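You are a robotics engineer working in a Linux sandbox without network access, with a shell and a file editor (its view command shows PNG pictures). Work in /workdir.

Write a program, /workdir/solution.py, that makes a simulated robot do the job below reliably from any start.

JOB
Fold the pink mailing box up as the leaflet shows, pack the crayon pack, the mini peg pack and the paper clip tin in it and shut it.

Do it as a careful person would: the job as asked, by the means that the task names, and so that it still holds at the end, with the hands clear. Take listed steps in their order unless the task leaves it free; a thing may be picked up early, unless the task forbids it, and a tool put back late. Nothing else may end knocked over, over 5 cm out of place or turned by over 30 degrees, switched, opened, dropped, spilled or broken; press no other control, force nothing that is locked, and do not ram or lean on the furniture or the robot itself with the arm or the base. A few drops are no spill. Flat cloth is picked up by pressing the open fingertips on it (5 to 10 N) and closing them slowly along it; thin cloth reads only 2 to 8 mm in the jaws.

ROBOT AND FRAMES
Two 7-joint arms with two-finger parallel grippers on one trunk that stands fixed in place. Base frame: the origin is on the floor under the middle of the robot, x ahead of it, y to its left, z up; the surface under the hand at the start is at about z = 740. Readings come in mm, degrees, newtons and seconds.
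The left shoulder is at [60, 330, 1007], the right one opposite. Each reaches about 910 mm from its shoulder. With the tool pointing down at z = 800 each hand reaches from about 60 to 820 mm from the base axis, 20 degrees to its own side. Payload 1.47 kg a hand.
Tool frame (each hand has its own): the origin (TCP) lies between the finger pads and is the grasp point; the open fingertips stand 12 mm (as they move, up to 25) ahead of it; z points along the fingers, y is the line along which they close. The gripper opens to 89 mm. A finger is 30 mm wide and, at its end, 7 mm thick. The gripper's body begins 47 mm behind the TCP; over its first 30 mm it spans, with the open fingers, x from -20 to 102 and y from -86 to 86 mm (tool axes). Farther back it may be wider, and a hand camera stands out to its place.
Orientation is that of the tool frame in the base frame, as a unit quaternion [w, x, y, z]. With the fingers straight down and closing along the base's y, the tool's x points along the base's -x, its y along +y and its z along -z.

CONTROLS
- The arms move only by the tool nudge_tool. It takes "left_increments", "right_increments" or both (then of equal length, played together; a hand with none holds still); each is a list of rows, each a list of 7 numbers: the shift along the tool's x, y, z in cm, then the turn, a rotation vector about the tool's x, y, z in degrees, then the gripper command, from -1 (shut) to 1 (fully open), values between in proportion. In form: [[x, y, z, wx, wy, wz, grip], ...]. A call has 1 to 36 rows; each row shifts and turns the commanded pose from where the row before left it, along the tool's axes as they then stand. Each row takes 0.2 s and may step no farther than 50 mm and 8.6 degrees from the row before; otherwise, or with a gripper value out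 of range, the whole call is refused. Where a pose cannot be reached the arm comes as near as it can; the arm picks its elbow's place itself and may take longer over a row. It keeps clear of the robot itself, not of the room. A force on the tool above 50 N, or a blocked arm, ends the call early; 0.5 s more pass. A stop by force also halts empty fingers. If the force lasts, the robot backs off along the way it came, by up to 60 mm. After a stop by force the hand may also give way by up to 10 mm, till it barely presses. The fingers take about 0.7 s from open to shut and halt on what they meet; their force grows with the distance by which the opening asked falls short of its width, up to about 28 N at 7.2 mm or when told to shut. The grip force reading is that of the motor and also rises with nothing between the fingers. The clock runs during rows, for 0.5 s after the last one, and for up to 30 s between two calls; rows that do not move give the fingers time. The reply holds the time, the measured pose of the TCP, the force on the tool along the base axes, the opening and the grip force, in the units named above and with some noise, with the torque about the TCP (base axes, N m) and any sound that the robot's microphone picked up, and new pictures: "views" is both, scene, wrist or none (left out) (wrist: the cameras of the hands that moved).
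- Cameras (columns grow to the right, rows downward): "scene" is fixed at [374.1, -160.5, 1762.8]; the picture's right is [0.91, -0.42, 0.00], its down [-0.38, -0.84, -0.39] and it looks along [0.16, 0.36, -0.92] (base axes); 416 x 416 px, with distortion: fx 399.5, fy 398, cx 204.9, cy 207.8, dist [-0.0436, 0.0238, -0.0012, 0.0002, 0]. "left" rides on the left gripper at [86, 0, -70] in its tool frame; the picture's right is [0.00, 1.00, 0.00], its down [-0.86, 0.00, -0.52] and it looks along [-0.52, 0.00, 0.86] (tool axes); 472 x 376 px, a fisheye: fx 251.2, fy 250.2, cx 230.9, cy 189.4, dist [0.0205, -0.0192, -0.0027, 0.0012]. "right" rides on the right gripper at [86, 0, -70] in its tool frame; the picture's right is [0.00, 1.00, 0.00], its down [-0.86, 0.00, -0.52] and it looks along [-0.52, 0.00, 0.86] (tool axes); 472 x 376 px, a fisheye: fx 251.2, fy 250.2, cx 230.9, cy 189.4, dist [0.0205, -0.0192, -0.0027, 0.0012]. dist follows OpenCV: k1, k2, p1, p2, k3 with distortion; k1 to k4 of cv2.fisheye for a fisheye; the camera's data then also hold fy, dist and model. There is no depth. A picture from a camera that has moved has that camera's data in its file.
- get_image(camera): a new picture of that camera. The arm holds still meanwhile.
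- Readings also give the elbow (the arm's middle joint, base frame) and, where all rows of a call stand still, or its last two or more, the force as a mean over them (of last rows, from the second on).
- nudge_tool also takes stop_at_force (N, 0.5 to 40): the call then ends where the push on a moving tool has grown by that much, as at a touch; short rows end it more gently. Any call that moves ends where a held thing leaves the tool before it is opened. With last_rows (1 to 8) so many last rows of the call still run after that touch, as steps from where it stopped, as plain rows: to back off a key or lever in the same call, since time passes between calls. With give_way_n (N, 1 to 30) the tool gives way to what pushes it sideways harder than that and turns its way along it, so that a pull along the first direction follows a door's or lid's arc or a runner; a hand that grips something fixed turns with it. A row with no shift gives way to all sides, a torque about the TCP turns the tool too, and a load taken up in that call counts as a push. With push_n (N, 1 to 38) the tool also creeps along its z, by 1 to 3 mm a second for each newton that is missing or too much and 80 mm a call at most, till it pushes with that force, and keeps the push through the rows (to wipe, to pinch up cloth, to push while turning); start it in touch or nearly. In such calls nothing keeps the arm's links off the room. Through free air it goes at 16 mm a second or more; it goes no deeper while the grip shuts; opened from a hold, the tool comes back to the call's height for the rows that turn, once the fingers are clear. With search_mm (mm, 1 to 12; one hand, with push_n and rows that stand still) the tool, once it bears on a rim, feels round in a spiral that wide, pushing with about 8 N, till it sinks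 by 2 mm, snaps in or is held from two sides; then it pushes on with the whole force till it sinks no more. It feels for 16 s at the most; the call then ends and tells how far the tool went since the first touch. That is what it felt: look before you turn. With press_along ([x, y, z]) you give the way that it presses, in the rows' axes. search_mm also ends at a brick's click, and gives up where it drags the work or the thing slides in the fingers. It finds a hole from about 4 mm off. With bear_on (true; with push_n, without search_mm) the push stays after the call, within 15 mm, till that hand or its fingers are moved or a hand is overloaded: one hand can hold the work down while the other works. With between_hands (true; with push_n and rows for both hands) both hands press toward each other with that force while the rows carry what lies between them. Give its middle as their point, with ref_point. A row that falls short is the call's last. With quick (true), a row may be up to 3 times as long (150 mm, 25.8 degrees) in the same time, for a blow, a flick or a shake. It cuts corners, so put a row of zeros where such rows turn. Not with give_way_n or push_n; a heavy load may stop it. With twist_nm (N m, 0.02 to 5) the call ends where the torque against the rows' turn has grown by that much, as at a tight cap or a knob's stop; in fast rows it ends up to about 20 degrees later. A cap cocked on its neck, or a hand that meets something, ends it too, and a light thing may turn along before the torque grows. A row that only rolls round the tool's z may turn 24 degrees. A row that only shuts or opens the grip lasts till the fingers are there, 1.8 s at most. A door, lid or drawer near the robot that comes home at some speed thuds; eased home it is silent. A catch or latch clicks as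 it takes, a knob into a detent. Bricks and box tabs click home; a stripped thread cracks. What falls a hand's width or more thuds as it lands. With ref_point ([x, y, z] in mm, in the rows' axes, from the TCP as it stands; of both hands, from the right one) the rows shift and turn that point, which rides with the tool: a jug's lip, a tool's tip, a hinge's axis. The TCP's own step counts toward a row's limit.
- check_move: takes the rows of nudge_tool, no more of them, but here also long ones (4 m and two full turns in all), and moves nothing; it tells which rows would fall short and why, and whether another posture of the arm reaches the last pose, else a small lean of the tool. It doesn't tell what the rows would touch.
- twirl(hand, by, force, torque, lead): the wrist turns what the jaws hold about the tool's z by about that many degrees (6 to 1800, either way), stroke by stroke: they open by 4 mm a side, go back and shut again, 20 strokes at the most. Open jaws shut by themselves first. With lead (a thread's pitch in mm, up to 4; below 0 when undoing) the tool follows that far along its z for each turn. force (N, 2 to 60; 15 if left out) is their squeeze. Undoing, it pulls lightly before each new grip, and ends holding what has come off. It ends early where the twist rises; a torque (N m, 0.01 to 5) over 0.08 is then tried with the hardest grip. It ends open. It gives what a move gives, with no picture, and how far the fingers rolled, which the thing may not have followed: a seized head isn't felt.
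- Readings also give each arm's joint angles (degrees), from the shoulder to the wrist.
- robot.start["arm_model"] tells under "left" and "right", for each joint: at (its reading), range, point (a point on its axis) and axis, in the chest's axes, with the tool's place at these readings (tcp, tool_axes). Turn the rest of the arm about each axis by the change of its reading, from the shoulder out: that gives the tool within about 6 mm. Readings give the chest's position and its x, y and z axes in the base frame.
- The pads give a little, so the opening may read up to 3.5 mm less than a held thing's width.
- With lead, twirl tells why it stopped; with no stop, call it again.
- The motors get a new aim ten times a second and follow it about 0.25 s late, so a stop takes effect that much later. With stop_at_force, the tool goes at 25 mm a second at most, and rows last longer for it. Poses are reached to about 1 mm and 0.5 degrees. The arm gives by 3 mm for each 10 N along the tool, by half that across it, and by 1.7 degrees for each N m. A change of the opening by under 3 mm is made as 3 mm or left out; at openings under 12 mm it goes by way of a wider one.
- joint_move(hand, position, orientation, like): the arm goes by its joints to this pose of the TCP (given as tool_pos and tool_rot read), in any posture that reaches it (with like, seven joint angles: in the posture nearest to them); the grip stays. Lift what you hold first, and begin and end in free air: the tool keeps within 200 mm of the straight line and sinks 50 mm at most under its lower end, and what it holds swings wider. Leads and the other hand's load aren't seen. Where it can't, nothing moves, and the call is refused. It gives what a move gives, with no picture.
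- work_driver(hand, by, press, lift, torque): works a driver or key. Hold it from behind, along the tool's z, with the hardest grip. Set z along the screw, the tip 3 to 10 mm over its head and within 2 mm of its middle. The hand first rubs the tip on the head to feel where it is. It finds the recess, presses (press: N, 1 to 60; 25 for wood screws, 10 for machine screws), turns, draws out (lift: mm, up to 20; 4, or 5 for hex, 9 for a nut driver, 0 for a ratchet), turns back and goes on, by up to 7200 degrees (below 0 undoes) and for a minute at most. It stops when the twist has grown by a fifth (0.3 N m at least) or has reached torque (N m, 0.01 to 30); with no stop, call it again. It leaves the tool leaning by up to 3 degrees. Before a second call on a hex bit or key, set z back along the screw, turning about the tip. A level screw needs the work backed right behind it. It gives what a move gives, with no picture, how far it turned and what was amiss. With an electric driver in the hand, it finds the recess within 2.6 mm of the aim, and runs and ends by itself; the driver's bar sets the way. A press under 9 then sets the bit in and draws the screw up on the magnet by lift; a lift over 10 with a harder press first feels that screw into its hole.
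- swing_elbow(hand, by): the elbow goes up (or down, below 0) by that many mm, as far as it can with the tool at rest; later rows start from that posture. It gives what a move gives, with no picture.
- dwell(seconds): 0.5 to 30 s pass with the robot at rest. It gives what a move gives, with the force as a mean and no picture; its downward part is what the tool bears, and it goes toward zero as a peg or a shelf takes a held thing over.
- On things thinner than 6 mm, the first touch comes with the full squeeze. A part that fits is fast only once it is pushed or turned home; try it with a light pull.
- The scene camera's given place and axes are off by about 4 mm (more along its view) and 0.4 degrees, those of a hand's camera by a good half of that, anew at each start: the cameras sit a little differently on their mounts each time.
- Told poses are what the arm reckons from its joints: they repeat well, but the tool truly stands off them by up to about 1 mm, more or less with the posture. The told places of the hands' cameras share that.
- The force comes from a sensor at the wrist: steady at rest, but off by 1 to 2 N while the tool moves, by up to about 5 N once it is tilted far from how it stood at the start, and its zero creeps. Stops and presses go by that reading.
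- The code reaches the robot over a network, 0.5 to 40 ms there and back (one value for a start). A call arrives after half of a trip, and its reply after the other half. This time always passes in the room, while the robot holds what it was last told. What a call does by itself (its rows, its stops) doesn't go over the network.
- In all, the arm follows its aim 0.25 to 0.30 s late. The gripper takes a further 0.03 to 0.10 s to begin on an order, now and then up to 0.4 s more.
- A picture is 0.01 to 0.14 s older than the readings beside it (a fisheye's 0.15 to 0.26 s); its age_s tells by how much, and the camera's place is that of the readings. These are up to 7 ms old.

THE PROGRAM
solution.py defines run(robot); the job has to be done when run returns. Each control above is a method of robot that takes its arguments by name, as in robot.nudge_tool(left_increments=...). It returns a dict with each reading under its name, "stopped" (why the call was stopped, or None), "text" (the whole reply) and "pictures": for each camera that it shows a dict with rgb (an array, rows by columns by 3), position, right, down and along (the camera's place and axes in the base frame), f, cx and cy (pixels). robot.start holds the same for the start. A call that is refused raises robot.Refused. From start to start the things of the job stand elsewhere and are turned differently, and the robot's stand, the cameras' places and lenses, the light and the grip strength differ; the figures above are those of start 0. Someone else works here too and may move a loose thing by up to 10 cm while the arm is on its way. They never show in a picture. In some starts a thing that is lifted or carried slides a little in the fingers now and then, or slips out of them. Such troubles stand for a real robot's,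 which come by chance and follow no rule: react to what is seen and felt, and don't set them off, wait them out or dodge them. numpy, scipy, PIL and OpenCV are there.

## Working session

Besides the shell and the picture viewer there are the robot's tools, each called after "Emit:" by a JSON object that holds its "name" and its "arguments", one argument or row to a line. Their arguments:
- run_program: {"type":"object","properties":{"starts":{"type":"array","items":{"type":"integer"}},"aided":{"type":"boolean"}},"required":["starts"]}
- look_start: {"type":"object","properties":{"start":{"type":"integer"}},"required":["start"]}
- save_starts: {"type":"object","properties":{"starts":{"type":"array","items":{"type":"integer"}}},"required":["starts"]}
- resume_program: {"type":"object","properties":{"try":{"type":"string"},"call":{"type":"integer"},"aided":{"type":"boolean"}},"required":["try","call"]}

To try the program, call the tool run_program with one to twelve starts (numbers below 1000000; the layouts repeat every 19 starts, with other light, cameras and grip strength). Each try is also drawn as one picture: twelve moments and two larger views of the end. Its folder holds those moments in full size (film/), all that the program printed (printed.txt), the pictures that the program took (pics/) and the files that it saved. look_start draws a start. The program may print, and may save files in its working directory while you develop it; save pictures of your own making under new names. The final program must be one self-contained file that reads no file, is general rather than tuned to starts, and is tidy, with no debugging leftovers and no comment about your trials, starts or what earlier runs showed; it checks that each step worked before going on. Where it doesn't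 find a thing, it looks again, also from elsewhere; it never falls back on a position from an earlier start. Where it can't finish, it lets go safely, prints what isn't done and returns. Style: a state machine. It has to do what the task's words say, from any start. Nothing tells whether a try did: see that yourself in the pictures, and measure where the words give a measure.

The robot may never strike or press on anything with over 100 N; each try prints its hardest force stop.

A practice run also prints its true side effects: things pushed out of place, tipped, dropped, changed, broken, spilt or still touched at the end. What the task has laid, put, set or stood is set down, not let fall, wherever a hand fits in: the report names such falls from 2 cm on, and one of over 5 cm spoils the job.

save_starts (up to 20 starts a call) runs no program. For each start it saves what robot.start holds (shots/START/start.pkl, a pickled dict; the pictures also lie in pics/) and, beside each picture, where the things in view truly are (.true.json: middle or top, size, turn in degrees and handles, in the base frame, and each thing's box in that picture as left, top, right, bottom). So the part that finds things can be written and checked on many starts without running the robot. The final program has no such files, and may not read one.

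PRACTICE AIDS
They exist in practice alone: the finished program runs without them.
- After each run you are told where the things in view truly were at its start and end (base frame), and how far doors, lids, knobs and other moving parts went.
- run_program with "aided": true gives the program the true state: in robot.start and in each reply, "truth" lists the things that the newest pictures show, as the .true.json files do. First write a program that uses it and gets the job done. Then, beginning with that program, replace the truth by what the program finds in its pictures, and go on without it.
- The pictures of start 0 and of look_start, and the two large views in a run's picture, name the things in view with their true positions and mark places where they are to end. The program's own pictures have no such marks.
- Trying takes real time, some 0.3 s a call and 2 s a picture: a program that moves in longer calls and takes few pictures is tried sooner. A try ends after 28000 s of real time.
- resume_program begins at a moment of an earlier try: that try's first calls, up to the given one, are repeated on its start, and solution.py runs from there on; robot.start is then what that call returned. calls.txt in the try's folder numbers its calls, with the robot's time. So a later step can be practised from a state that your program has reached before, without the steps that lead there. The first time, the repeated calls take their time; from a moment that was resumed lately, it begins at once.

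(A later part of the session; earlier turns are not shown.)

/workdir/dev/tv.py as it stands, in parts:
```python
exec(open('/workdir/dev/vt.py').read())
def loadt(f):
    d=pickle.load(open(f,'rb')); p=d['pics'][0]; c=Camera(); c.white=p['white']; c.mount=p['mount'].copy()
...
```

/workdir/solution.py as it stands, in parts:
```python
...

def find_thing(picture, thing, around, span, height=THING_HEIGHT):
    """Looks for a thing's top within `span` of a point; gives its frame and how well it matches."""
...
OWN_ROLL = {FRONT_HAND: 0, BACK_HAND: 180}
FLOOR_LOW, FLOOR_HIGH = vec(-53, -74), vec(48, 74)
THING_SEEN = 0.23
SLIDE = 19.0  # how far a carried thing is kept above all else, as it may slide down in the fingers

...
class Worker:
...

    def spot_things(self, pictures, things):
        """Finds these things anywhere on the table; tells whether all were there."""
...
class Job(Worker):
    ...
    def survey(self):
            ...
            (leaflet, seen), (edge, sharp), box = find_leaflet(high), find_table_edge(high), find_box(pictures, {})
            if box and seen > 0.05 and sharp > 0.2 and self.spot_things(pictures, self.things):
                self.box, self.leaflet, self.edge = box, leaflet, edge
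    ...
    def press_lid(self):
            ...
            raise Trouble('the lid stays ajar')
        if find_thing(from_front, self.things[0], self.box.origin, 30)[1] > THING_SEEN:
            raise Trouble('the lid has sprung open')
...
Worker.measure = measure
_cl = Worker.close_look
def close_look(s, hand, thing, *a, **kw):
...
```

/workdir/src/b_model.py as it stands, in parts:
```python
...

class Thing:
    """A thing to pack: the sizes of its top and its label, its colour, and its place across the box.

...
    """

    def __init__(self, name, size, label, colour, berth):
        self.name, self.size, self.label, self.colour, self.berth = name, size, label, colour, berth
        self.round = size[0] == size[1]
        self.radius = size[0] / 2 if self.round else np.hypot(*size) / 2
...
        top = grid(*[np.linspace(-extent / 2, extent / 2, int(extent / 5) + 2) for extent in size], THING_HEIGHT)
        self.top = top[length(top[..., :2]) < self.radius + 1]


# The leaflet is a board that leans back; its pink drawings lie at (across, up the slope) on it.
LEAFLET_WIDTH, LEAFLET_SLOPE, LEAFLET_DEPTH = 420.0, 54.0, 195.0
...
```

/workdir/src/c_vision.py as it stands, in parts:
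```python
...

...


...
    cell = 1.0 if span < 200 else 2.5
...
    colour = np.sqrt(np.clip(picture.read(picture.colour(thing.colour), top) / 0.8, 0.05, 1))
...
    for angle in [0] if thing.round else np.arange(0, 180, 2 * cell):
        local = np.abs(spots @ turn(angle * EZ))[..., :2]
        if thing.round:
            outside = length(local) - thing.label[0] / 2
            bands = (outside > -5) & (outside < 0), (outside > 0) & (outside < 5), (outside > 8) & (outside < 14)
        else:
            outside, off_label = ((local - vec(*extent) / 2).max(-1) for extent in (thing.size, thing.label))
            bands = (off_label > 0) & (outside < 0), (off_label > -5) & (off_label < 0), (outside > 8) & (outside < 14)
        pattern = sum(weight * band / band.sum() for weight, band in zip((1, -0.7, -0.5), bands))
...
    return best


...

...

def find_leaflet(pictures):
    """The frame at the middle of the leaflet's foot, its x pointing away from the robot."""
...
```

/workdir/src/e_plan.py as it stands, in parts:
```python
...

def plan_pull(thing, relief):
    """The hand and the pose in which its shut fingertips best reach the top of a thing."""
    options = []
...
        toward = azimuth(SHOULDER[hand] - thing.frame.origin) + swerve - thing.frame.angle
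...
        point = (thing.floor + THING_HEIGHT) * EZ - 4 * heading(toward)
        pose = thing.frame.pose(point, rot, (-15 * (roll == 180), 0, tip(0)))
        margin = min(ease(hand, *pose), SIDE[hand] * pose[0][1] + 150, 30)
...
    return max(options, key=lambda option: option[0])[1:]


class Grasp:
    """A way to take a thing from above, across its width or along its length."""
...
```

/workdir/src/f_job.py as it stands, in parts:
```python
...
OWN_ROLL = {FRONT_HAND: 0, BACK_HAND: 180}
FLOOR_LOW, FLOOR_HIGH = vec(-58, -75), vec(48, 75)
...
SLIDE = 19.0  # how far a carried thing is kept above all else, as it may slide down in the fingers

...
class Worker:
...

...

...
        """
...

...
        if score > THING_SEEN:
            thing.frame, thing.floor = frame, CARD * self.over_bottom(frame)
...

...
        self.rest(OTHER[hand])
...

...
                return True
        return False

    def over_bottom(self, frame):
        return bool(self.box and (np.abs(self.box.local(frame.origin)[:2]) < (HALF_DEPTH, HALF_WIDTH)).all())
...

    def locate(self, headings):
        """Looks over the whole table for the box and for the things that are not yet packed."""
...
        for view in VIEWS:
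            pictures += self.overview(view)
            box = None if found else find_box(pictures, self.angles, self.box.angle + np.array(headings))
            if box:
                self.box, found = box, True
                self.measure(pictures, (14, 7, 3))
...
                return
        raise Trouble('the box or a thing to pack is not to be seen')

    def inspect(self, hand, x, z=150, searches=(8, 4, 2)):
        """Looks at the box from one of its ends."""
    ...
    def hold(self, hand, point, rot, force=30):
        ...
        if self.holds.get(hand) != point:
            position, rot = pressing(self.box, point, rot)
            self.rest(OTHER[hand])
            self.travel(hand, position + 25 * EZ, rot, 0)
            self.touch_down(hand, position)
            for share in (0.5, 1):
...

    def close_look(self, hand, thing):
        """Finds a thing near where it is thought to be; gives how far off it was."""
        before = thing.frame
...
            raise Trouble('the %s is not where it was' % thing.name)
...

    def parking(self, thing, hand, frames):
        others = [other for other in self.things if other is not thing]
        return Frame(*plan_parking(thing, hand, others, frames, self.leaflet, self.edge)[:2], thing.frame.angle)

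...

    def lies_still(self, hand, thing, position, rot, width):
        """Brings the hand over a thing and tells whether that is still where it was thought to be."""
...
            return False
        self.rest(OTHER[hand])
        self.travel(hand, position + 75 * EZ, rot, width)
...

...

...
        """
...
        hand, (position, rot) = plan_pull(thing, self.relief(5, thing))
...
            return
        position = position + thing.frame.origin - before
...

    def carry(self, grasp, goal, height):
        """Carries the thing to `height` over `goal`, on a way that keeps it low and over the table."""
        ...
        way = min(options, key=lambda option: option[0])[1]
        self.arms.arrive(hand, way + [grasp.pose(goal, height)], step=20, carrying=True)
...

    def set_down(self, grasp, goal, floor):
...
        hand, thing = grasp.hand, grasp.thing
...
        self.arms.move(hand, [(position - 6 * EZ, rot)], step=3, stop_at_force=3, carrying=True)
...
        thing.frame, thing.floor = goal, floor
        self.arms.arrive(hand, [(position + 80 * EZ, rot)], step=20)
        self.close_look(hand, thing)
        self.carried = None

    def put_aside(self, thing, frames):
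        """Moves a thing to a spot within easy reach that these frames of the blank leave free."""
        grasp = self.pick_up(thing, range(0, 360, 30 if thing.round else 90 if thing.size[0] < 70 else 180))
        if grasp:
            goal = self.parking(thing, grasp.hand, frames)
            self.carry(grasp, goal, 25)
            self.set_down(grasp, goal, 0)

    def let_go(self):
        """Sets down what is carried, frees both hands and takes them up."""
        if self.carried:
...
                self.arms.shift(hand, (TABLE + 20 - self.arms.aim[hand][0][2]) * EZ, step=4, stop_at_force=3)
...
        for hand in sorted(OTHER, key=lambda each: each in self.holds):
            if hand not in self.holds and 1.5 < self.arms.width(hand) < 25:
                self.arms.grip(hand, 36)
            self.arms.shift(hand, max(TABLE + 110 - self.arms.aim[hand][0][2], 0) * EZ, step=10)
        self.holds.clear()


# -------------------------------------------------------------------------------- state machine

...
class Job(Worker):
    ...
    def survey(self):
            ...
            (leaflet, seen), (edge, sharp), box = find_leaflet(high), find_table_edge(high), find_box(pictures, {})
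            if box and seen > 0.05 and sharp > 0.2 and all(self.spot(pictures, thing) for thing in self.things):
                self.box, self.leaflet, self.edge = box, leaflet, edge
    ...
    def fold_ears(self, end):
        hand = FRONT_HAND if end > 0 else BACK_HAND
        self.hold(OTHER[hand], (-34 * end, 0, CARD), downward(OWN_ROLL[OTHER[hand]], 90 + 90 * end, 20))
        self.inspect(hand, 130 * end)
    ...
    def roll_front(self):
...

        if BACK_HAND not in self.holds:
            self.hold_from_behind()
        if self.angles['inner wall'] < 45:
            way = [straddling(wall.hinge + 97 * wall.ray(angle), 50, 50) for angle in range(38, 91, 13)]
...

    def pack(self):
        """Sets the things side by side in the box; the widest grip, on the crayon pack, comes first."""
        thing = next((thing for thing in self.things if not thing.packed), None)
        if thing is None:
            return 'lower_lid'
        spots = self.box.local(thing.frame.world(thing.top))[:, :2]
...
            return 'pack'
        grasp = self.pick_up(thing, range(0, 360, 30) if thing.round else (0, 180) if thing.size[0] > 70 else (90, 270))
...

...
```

```bash
cd /workdir && cp -r src dev/old/src_067 && python3 - <<'EOF'
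exec(open('dev/ed.py').read())
# --- model
between(B,"class Thing:","# The leaflet is a board",'''class Thing:
    """A thing to pack: the sizes of its top and its label, its colour, and its place across the box.

    Once it has fallen it may lie any way up, and its top may be `raised` above where it lies flat.
    """

    def __init__(self, name, size, label, colour, berth):
        self.name, self.size, self.label, self.colour, self.berth = name, size, label, colour, berth
        self.round = size[0] == size[1]
        self.radius = size[0] / 2 if self.round else np.hypot(*size) / 2
        self.frame, self.floor, self.raised, self.fallen, self.packed = None, 0.0, 0.0, False, False
        top = grid(*[np.linspace(-extent / 2, extent / 2, int(extent / 5) + 2) for extent in size], THING_HEIGHT)
        self.top = top[length(top[..., :2]) < self.radius + 1]


''')
# --- vision
between(V,"def find_thing(","def find_leaflet(",'''def level_patch(around, span, height, cell):
    """The points of a level square above the table."""
    offsets = np.arange(-int(span / cell), int(span / cell) + 1) * cell
    return grid(around[0] + offsets, around[1] + offsets, TABLE + height)


def find_label(picture, thing, around, span):
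    """Looks for a thing's labelled top within `span` of a point; gives how well it matches, and its frame."""
    cell = 1.0 if span < 200 else 2.5
    top = level_patch(around, span, thing.floor + THING_HEIGHT, cell)
    colour = np.sqrt(np.clip(picture.read(picture.colour(thing.colour), top) / 0.8, 0.05, 1))
    evidence = np.float32((colour - 0.45) * picture.shows(top))
    spots, best = level_patch((0, 0), thing.radius + 15, 0, cell), (0.0, None)
    for angle in [0] if thing.round else np.arange(0, 180, 2 * cell):
        local = np.abs(spots @ turn(angle * EZ))[..., :2]
        if thing.round:
            outside = length(local) - thing.label[0] / 2
            bands = (outside > -5) & (outside < 0), (outside > 0) & (outside < 5), (outside > 8) & (outside < 14)
        else:
            outside, off_label = ((local - vec(*extent) / 2).max(-1) for extent in (thing.size, thing.label))
            bands = (off_label > 0) & (outside < 0), (off_label > -5) & (off_label < 0), (outside > 8) & (outside < 14)
        pattern = sum(weight * band / band.sum() for weight, band in zip((1, -0.7, -0.5), bands))
        match = cv2.filter2D(evidence, -1, pattern, borderType=cv2.BORDER_CONSTANT)
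        if match.max() > best[0]:
            best = float(match.max()), Frame(*top.reshape(-1, 3)[match.argmax(), :2], angle)
    return best


def find_disc(picture, thing, around, span):
    """Looks for a round thing by its outline alone."""
    def bearings(x, y):
        doubled = 2 * np.arctan2(y, x)
        return np.cos(doubled), np.sin(doubled)

    top = level_patch(around, span, thing.floor + THING_HEIGHT, 1)
    slope = np.gradient(cv2.GaussianBlur(np.log(picture.read(picture.bright, top) + 10), (0, 0), 1))
    strength = np.minimum(np.hypot(*slope) / 0.03, 1) * picture.shows(top)
    x, y, _ = np.moveaxis(level_patch((0, 0), thing.radius + 2, 0, 1), 2, 0)
    ring = np.abs(np.hypot(x, y) - thing.radius) < 2
    match = sum(cv2.filter2D(strength * seen, -1, ring * wanted / ring.sum(), borderType=cv2.BORDER_CONSTANT)
                for seen, wanted in zip(bearings(*slope), bearings(x, y)))
    return float(match.max()) - 0.25, Frame(*top.reshape(-1, 3)[match.argmax(), :2], 0)


def find_patch(picture, thing, around, span):
    """Looks for a pack by its colour alone, whichever face is up."""
    top = level_patch(around, span, thing.floor + THING_HEIGHT, 1)
    mask = np.uint8((picture.read(picture.colour(thing.colour), top) > 0.3) & picture.shows(top))
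    mask = cv2.morphologyEx(mask, cv2.MORPH_CLOSE, np.ones((5, 5)))
    patches = cv2.findContours(mask.T.copy(), cv2.RETR_EXTERNAL, cv2.CHAIN_APPROX_SIMPLE)[0]
    if not patches:
        return 0.0, None
    patch = max(map(cv2.convexHull, patches), key=cv2.contourArea)
    middle, extents, angle = cv2.minAreaRect(patch)
    frame = Frame(*top[0, 0, :2] + middle, angle + 90 * (extents[1] > extents[0]))
    return cv2.contourArea(patch) / np.prod(thing.size), frame


''')
# --- plan
between(P,"def plan_pull(","class Grasp:",'''def plan_pull(thing, relief):
    """The hand and the pose in which its shut fingertips best reach the top of a thing."""
    options = []
    for hand, lean, swerve, roll in product(OTHER, range(10, 61, 10), range(-180, 180, 30), (180, 90, -90)):
        toward = azimuth(SHOULDER[hand] - thing.frame.origin) + swerve - thing.frame.angle
        rot = downward(toward + roll, toward, lean)
        point = (thing.floor + THING_HEIGHT) * EZ - 4 * heading(toward)
        pose = thing.frame.pose(point, rot, vec(0, 0, tip(0)) + (15, 6, 0) * (heading(toward) @ rot).round(3).clip(-0.5, 0.5) * 2)
        margin = min(ease(hand, *pose), SIDE[hand] * pose[0][1] + 150, 30)
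        cost = 0.2 * (lean + abs(swerve)) + 20 * (roll != 180) + 100 * relief.hits(hand_corners(*pose, 0))
        options.append((margin - cost, hand, pose))
    return max(options, key=lambda option: option[0])[1:]


''')
sub(P,"vec(0, 0, tip(0)) + (15, 6, 0) * (heading(toward) @ rot).round(3).clip(-0.5, 0.5) * 2)","(-15 * (roll == 180), 0, tip(0)))")
# --- job
between(J,"    def spot_things(","    def over_bottom(",'''    def spot(self, pictures, thing, around=(550, 0), span=640):
        """Looks for a thing in these pictures; tells whether it is there.

        A fallen one may hide its label; from close by, it is then known by its shape or its colour.
        """
        def best(find):
            return max((find(picture, thing, around, span) for picture in pictures), key=lambda found: found[0])

        score, frame = best(find_label)
        if thing.fallen and score < LABEL_CLEAR:
            score, frame = best(find_disc if thing.round else find_patch) if span < 200 else (0, None)
        if score > THING_SEEN:
            thing.frame, thing.floor = frame, CARD * self.over_bottom(frame)
        return score > THING_SEEN

    def look_down(self, hand, point):
        """A picture from straight above a point, where neither the box nor a thing's height misleads."""
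        roll = azimuth(point - SHOULDER[hand])
        self.rest(OTHER[hand])
        self.travel(hand, point - 70 * heading(roll) + 130 * EZ, downward(roll), 89)
        return self.arms.look(hand)

    def search(self, thing):
        """Looks down on where a thing was last, and round that; tells whether it is there."""
        for offset in ((0, 0), (110, 0), (-110, 0), (0, 110), (0, -110)):
            point = thing.frame.moved(*offset).origin
            hand = 'left' if point[1] > 0 else 'right'
            if length(point - SHOULDER[hand]) < 800 and self.spot([self.look_down(hand, point)], thing, point, 170):
                return True
        return False

''')
between(J,"    def locate(","    def inspect(",'''    def locate(self, headings):
        """Looks over the whole table for the box and for the things that are not yet packed."""
        pictures, missing, found = [], [thing for thing in self.things if not thing.packed], False
        for view in VIEWS:
            pictures += self.overview(view)
            box = None if found else find_box(pictures, self.angles, self.box.angle + np.array(headings))
            if box:
                self.box, found = box, True
                self.measure(pictures, (14, 7, 3))
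            missing = [thing for thing in missing if not (self.spot(pictures, thing) or found and self.search(thing))]
            if found and not missing:
                return
        raise Trouble('the box or a thing to pack is not to be seen')

''')
sub(J,"""            position, rot = pressing(self.box, point, rot)
            self.travel(hand, position + 25 * EZ, rot, 0)
""","""            position, rot = pressing(self.box, point, rot)
            self.rest(OTHER[hand])
            self.travel(hand, position + 25 * EZ, rot, 0)
""")
sub(J,"""        self.rest(hand)
        self.hold(OTHER[hand], (-34""","""        self.hold(OTHER[hand], (-34""")
sub(J,"""        if BACK_HAND not in self.holds:
            self.rest(FRONT_HAND)
""","")
between(J,"    def close_look(","    def carry(",'''    def close_look(self, hand, thing):
        """Finds a thing near where it is thought to be; gives how far off it was."""
        before = thing.frame
        picture = self.look_down(hand, before.origin) if thing.fallen else self.arms.look(hand)
        if not self.spot([picture], thing, before.origin, 170):
            raise Trouble('the %s is not where it was' % thing.name)
        turned = 0 if thing.round else wrap(thing.frame.angle - before.angle, 180)
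        thing.frame = Frame(*thing.frame.origin[:2], before.angle + turned)
        return length(thing.frame.origin - before.origin) + abs(turned)

    def parking(self, thing, hand, frames):
        others = [other for other in self.things if other is not thing]
        return Frame(*plan_parking(thing, hand, others, frames, self.leaflet, self.edge)[:2], thing.frame.angle)

    def berth(self, thing, angle=0.0):
        return Frame(*self.box.world((-3, thing.berth, 0))[:2], self.box.angle + angle)

    def lies_still(self, hand, thing, position, rot, width):
        """Brings the hand over a thing and tells whether that is still where it was thought to be."""
        if thing.fallen and self.close_look(hand, thing) > 12:
            return False
        self.rest(OTHER[hand])
        self.travel(hand, position + 75 * EZ, rot, width)
        return thing.fallen or self.close_look(hand, thing) < 12

    def slide(self, thing):
        """With the fingertips on its top, slides a thing that cannot be gripped to a free spot.

        The touch tells whether it lies flat; one that stands or leans is pulled over.
        """
        arms, before = self.arms, thing.frame.origin
        hand, (position, rot) = plan_pull(thing, self.relief(5, thing))
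        if not self.lies_still(hand, thing, position, rot, 60):
            return
        position = position + thing.frame.origin - before
        arms.arrive(hand, [(position + (30 + thing.raised) * EZ, rot, 0), STILL, STILL])
        self.touch_down(hand, position, 7 + thing.raised)
        if thing.fallen:
            thing.raised = max(arms.pose(hand)[0][2] - position[2], 0)
        goal = self.berth(thing) if self.over_bottom(thing.frame) else self.parking(thing, hand, [self.box])
        pull = goal.origin - thing.frame.origin
        if thing.raised > 18 and not thing.round:
            across = thing.frame.axes[:, 1]
            pull += 35 * across * np.sign(across @ pull)
        pull *= 110 / max(length(pull), 110)
        arms.push(hand, [STILL] * 4 + [(arms.aim[hand][0] + pull, None)], 7, -EZ, step=4)
        arms.arrive(hand, [(arms.aim[hand][0] + 75 * EZ, None), (None, None, 60), STILL], step=20)
        thing.frame = thing.frame.moved(*pull[:2])
        self.close_look(hand, thing)

    def pick_up(self, thing, rolls):
        """Grips a thing with one of these rolls of the hand; None if it has to be slid first, or has moved."""
        grasp = plan_grasp(thing, self.relief(5, thing), rolls) if thing.raised < 6 else None
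        if not grasp:
            return self.slide(thing)
        if not self.lies_still(grasp.hand, thing, *grasp.pose(thing.frame, thing.floor), grasp.opening):
            return None
        position, rot = grasp.pose(thing.frame, thing.floor)
        self.arms.arrive(grasp.hand, [(position + 60 * EZ, rot), (position + 25 * EZ, rot)])
        self.carried = grasp
        if self.arms.move(grasp.hand, [(position, rot)], step=5, stop_at_force=5):
            raise Trouble('the fingers land on the %s' % thing.name)
        self.arms.grip(grasp.hand, grasp.width - 10)
        if not self.holding():
            raise Trouble('the %s is not in the fingers' % thing.name)
        return grasp

    def holding(self):
        return abs(self.arms.width(self.carried.hand) - self.carried.width + 1) < 4

''')
sub(J,"""step=20, carrying=True)
        thing.frame = goal
""","""step=20, carrying=True)
        if not self.holding():
            raise Trouble('the %s has slipped out' % thing.name)
""")
between(J,"    def set_down(","# -------------------------------------------------------------------------------- state machine",'''    def set_down(self, grasp, goal, floor):
        """Lowers the thing on to `goal` till it touches, however it has slid in the fingers, and lets go."""
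        hand, thing = grasp.hand, grasp.thing
        position, rot = grasp.pose(goal, floor)
        self.arms.arrive(hand, [(position + 22 * EZ, rot)], step=20, carrying=True)
        self.arms.move(hand, [(position - 6 * EZ, rot)], step=3, stop_at_force=3, carrying=True)
        self.arms.grip(hand, grasp.width + 12)
        thing.frame, thing.floor = goal, floor
        self.arms.arrive(hand, [(position + 80 * EZ, rot)], step=20)
        self.close_look(hand, thing)
        self.carried = None

    def put_aside(self, thing, frames):
        """Moves a thing to a spot within easy reach that these frames of the blank leave free."""
        grasp = self.pick_up(thing, range(0, 360, 30 if thing.round else 90 if thing.size[0] < 70 else 180))
        if grasp:
            goal = self.parking(thing, grasp.hand, frames)
            self.carry(grasp, goal, 25)
            self.set_down(grasp, goal, 0)

    def let_go(self):
        """Sets down what is carried, frees both hands and takes them up."""
        if self.carried:
            hand, thing = self.carried.hand, self.carried.thing
            if self.holding():
                self.arms.shift(hand, (TABLE + 20 - self.arms.aim[hand][0][2]) * EZ, step=4, stop_at_force=3)
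                self.arms.grip(hand, self.carried.width + 12)
            thing.frame = Frame(*self.arms.pose(hand)[0][:2], thing.frame.angle)
            thing.fallen, thing.raised, self.carried = True, RIM - THING_HEIGHT, None
        for hand in sorted(OTHER, key=lambda each: each in self.holds):
            if hand not in self.holds and 1.5 < self.arms.width(hand) < 25:
                self.arms.grip(hand, 36)
            self.arms.shift(hand, max(TABLE + 110 - self.arms.aim[hand][0][2], 0) * EZ, step=10)
        self.holds.clear()


''')
sub(J,"self.spot_things(pictures, self.things):","all(self.spot(pictures, thing) for thing in self.things):")
between(J,"    def pack(self):","    def over_lid(",'''    def pack(self):
        """Sets the things side by side in the box; the widest grip, on the crayon pack, comes first."""
        thing = next((thing for thing in self.things if not thing.packed), None)
        if thing is None:
            return 'lower_lid'
        spots = self.box.local(thing.frame.world(thing.top))[:, :2]
        thing.packed = bool((spots > FLOOR_LOW).all() and (spots < FLOOR_HIGH).all() and thing.raised < 14)
        if thing.packed:
            return 'pack'
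        grasp = self.pick_up(thing, range(0, 360, 30) if thing.round else (0, 180) if thing.size[0] > 70 else (90, 270))
        if grasp:
            berth = self.berth(thing, (0 if grasp.roll % 180 == 0 and not thing.round else 90) - grasp.roll)
            self.carry(grasp, berth, RIM + SLIDE)
            self.set_down(grasp, berth, CARD)
        return 'pack'

''')
sub(J,"find_thing(from_front, self.things[0], self.box.origin, 30)[1] > THING_SEEN","find_label(from_front, self.things[0], self.box.origin, 90)[0] > THING_SEEN")
sub(J,"vec(-53, -74), vec(48, 74)","vec(-58, -75), vec(48, 75)")
sub(J,"THING_SEEN = 0.23\n","THING_SEEN, LABEL_CLEAR = 0.23, 0.36\n")
# --- harness
between(Z,"_cl = Worker.close_look","_move = Arms.move",'''_spot = Worker.spot
def spot(s, pictures, thing, around=(550, 0), span=640):
    Dev.asked = []; before = thing.frame; floor = thing.floor
    r = _spot(s, pictures, thing, around, span); t = Dev.truth.get(thing.name) if thing.name in Dev.fresh or span > 200 else None
    if DUMP and span < 200: pickle.dump(dict(pics=[pack_pic(p) for p in pictures], thing=thing.name, around=around, span=span, floor=floor, fallen=thing.fallen, truth=t), open('t%03d.pkl' % Dev.calls, 'wb'))
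    if span < 200 or thing.fallen or not r:
        sc = {}
        for n, x in Dev.asked: sc[n] = max(sc.get(n, -9), x)
        box = s.box or Frame(0, 0, 0)
        say('  look' if span < 200 else '  far', thing.name[:6], *['%s %.2f' % x for x in sc.items()], 'miss %.0f' % length(thing.frame.origin - before.origin) if r and before else 'NOT SEEN', 'up %.0f' % thing.raised if thing.fallen else '',
            *(('err', thing.frame.origin[:2] - t['centre'][:2], 0 if thing.round else round(wrap(thing.frame.angle - t['yaw'], 180)), 'in box', box.local(vec(*t['centre'])), 'tilt', t['tilt']) if t and thing.frame else ('at', thing.frame and box.local(thing.frame.origin)[:2])))
    return r
Worker.spot = spot
def spy_finder(name):
    f = globals()[name]
    def g(*a):
        r = f(*a); Dev.asked.append((name[5:], r[0])); return r
    globals()[name] = g
for _n in ('find_label', 'find_disc', 'find_patch'): spy_finder(_n)
''')
EOF
cat > dev/x9.py <<'EOF'
_carry = Worker.carry
def carry(self, grasp, goal, height):
    k = self.things.index(grasp.thing); drops = DROPS[int(self.box.origin[0] * 7) % 1 if 0 else 0].get(k)
    if not drops: return _carry(self, grasp, goal, height)
    a, b, yaw = drops.pop(0)
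    _carry(self, grasp, Frame(*self.box.world((a, b, 0))[:2], goal.angle + yaw), RIM + SLIDE)
    self.arms.grip(grasp.hand, min(grasp.width + 25, 89)); self.arms.grip(grasp.hand, grasp.width - 10)
    say('DROP', grasp.thing.name, a, b, yaw)
    raise Trouble('injected')
Worker.carry = carry
EOF
sed -i 's/DROPS\[int(self.box.origin\[0\] \* 7) % 1 if 0 else 0\]/DROPS/' dev/x9.py
echo 'DROPS = {0: [(0, 96, 0)], 1: [(0, 97, 0)], 2: [(-10, 97, 0)]}' > dev/d1.py
grep -n "== pack" runs/067_start1[124]/log.txt | awk '{print $1}' | tr '\n' ' '; sed -i 's/^def loadt(f):/def loadt(f):/' dev/tv.py
```

```text
runs/067_start11/log.txt:49:308 runs/067_start11/log.txt:53:320 runs/067_start11/log.txt:59:342 runs/067_start11/log.txt:63:355 runs/067_start12/log.txt:47:292 runs/067_start12/log.txt:51:304 runs/067_start12/log.txt:55:317 runs/067_start12/log.txt:59:331 runs/067_start14/log.txt:44:291 runs/067_start14/log.txt:48:303 runs/067_start14/log.txt:52:317 runs/067_start14/log.txt:56:330 
```

```bash
cd /workdir && cat > dev/te.py <<'EOF'
exec(open('/workdir/dev/tv.py').read().split("if __name__")[0])
from multiprocessing import Pool
def one(f):
    d=loadt(f); t=d['truth']
    if not t or d.get('height',0)>30: return None
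    th=THINGS[d['thing']]; c=vec(*t['centre']); th.floor=d.get('floor',d.get('height',16)-16); out=[]
    for find in (find_label,find_disc if th.round else find_patch):
        sc,fr=find(d['picture'],th,d['around'],170)
        out.append((length(fr.origin[:2]-c[:2]) if fr else 999,0 if th.round or not fr else abs(wrap(fr.angle-t['yaw'],180)),sc))
    tin=THINGS['paper clip tin']; sc,fr=find_disc(d['picture'],tin,d['around'],170)
    return f.split('runs/')[1][:-4],th.name,np.array(out),(round(sc,2),*fr.origin[:2].astype(int))
if __name__=='__main__':
    fs=sorted(sum([glob.glob('/workdir/runs/'+p+'/t*.pkl') for p in sys.argv[1].split(',')],[]))
    R=[r for r in Pool(2).map(one,fs) if r]; np.set_printoptions(precision=2)
    for n in THINGS:
        A=np.array([r[2] for r in R if r[1]==n]); print(n,len(A),'err mean',A[...,0].mean(0),'max',A[...,0].max(0),'ang',A[...,1].max(0),'score',A[...,2].min(0),A[...,2].max(0))
        for r in R:
            if r[1]==n and r[2][:,0].max()>7: print('   ',r[0],r[2].ravel())
    print(sorted([r[3][0] for r in R if r[1]!='paper clip tin']))
EOF
python3 dev/te.py '067*'; python3 - <<'EOF'
exec(open('/workdir/dev/tv.py').read().split("if __name__")[0])
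for f in glob.glob('/workdir/runs/065_start8/d*.pkl'):
    d=pickle.load(open(f,'rb')); c=vec(*d['truth']['centre'])
    for p in d['pics']:
        cam=Camera(); cam.white=p['white']; cam.mount=p['mount']; t=time.time()
        sc,fr=find_disc(Picture(p['data'],cam,p['hands']),THINGS[d['thing']],c+(30,20,0),170); print(sc,fr.origin[:2]-c[:2],time.time()-t)
EOF
```

```text
crayon pack 28 err mean [1.4  1.67] max [2.69 3.34] ang [3. 1.] score [0.48 0.91] [0.58 0.99]
mini peg pack 18 err mean [1.44 2.95] max [2.5  4.83] ang [3.   1.94] score [0.34 0.87] [0.57 1.12]
paper clip tin 20 err mean [1.4  2.83] max [2.7  8.08] ang [0. 0.] score [0.44 0.21] [0.53 0.54]
    067_start16/t342 [2.69 0.   0.48 8.08 0.   0.36]
[0.08, 0.1, 0.1, 0.11, 0.11, 0.12, 0.12, 0.13, 0.14, 0.14, 0.14, 0.14, 0.16, 0.17, 0.17, 0.17, 0.18, 0.19, 0.19, 0.19, 0.2, 0.2, 0.21, 0.21, 0.22, 0.23, 0.23, 0.23, 0.24, 0.24, 0.24, 0.25, 0.27, 0.27, 0.34, 0.34, 0.34, 0.35, 0.35, 0.36, 0.38, 0.38, 0.4, 0.43, 0.43, 0.48]
0.5189490914344788 [2. 1.] 0.19943642616271973
0.3425248861312866 [1. 4.] 0.26621317863464355
```

```bash
cd /workdir && ./mk.py resume=067_start12/s292 extra=x9.py extra=d1.py STOP_AT=lower_lid
```

```text
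built 1861
```

Emit:
{"name": "resume_program", "arguments": {
  "try": "067_start12",
  "call": 292,
  "aided": true
}}

```text
start 12: the program ran to its end; ended at 2091 s after 889 calls; force stops 0; side effects: none; picture: runs/068_start12/film.png
truly, at the start (base frame, mm): pink mailing box middle [487.0, 77.0, 741.0], turned 23.0 degrees; crayon pack middle [574.0, -441.0, 748.0], turned 130.0 degrees; pink mailing box inside top [486.0, 79.0, 743.0], turned 23.0 degrees; mini peg pack middle [645.0, 289.0, 748.0], turned -145.0 degrees; paper clip tin middle [749.0, -334.0, 748.0], turned -139.0 degrees; pink mailing box left front ear middle [418.0, -52.0, 741.0], turned to -0.0 degrees (shut 90.0, open 0.0); pink mailing box back wall middle [450.0, 163.0, 741.0], turned to -0.0 degrees (shut 90.0, open 0.0); pink mailing box lid middle [416.0, 244.0, 741.0], turned to -0.0 degrees (shut 90.0, open 0.0); pink mailing box inner wall middle [546.0, -63.0, 741.0], turned to -0.0 degrees (shut 90.0, open 0.0); pink mailing box left back ear middle [347.0, 119.0, 741.0], turned to 0.0 degrees (shut 90.0, open 0.0); pink mailing box left lid wing middle [322.0, 208.0, 741.0], turned to 0.0 degrees (shut 90.0, open 0.0); pink mailing box wall top middle [534.0, -36.0, 741.0], turned to -0.0 degrees (shut 90.0, open 0.0); pink mailing box right back ear middle [555.0, 206.0, 741.0], turned to 0.0 degrees (shut 90.0, open 0.0); pink mailing box right lid wing middle [509.0, 287.0, 741.0], turned to 0.0 degrees (shut 90.0, open 0.0); pink mailing box front wall middle [523.0, -9.0, 741.0], turned to -0.0 degrees (shut 90.0, open 0.0); pink mailing box lid flap middle [384.0, 321.0, 741.0], turned to 0.0 degrees (shut 90.0, open 0.0)
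truly, at the end (base frame, mm): pink mailing box middle [477.0, -39.0, 741.0], turned 9.0 degrees; crayon pack middle [482.0, -47.0, 751.0], turned -92.0 degrees; pink mailing box inside top [476.0, -38.0, 743.0], turned 9.0 degrees; mini peg pack middle [527.0, -25.0, 751.0], turned -91.0 degrees; paper clip tin middle [749.0, -334.0, 748.0], turned -139.0 degrees; pink mailing box right back ear middle [523.0, 32.0, 768.0], turned to 89.3 degrees (shut 90.0, open 0.0); pink mailing box left back ear middle [410.0, 14.0, 769.0], turned to 90.0 degrees (shut 90.0, open 0.0); pink mailing box back wall middle [463.0, 49.0, 754.0], turned to 29.0 degrees (shut 90.0, open 0.0); pink mailing box lid middle [450.0, 126.0, 796.0], turned to -1.1 degrees (shut 90.0, open 0.0); pink mailing box right lid wing middle [532.0, 132.0, 815.0], turned to 91.4 degrees (shut 90.0, open 0.0); pink mailing box left lid wing middle [372.0, 107.0, 815.0], turned to 93.5 degrees (shut 90.0, open 0.0); pink mailing box wall top middle [487.0, -102.0, 795.0], turned to 78.0 degrees (shut 90.0, open 0.0); pink mailing box right side middle [562.0, -26.0, 768.0], turned to 89.7 degrees (shut 90.0, open 0.0); pink mailing box left side middle [391.0, -53.0, 768.0], turned to 88.6 degrees (shut 90.0, open 0.0); pink mailing box inner wall middle [486.0, -98.0, 770.0], turned to 101.1 degrees (shut 90.0, open 0.0); pink mailing box front wall middle [487.0, -105.0, 768.0], turned to 89.6 degrees (shut 90.0, open 0.0)
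truly, parts that move: pink mailing box left front ear turns from 90 (shut) to 0 (open) degrees: -0 at the start, -6.5 to 149.2 on the way, 89.6 at the end; pink mailing box back wall turns from 90 (shut) to 0 (open) degrees: -0 at the start, -1.4 to 34.2 on the way, 29 at the end; pink mailing box lid turns from 90 (shut) to 0 (open) degrees: -0 at the start, -1.2 to 10.8 on the way, -1.1 at the end; pink mailing box inner wall turns from 90 (shut) to 0 (open) degrees: -0 at the start, -0 to 139.2 on the way, 101.1 at the end; pink mailing box left back ear turns from 90 (shut) to 0 (open) degrees: 0 at the start, -6.5 to 157.3 on the way, 90 at the end; pink mailing box left lid wing turns from 90 (shut) to 0 (open) degrees: 0 at the start, 0 to 159.6 on the way, 93.5 at the end; pink mailing box wall top turns from 90 (shut) to 0 (open) degrees: -0 at the start, -0 to 80.6 on the way, 78 at the end; pink mailing box right back ear turns from 90 (shut) to 0 (open) degrees: 0 at the start, -2.5 to 155.1 on the way, 89.3 at the end
Could not pack the things: injected.
Could not pack the things: stopped in row 8 (left hand): the held thing left the tool; the commanded pose is now the measured one.
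Not done: pack the things, shut the lid, take the hands away.
1181 END pack t=2091 S+=90 S-=89 FE+=90 FE-=90 BE+=89 BE-=90 W+=91 W-=94 F=42 BW=29 FW=90 WT=78 IW=101
```

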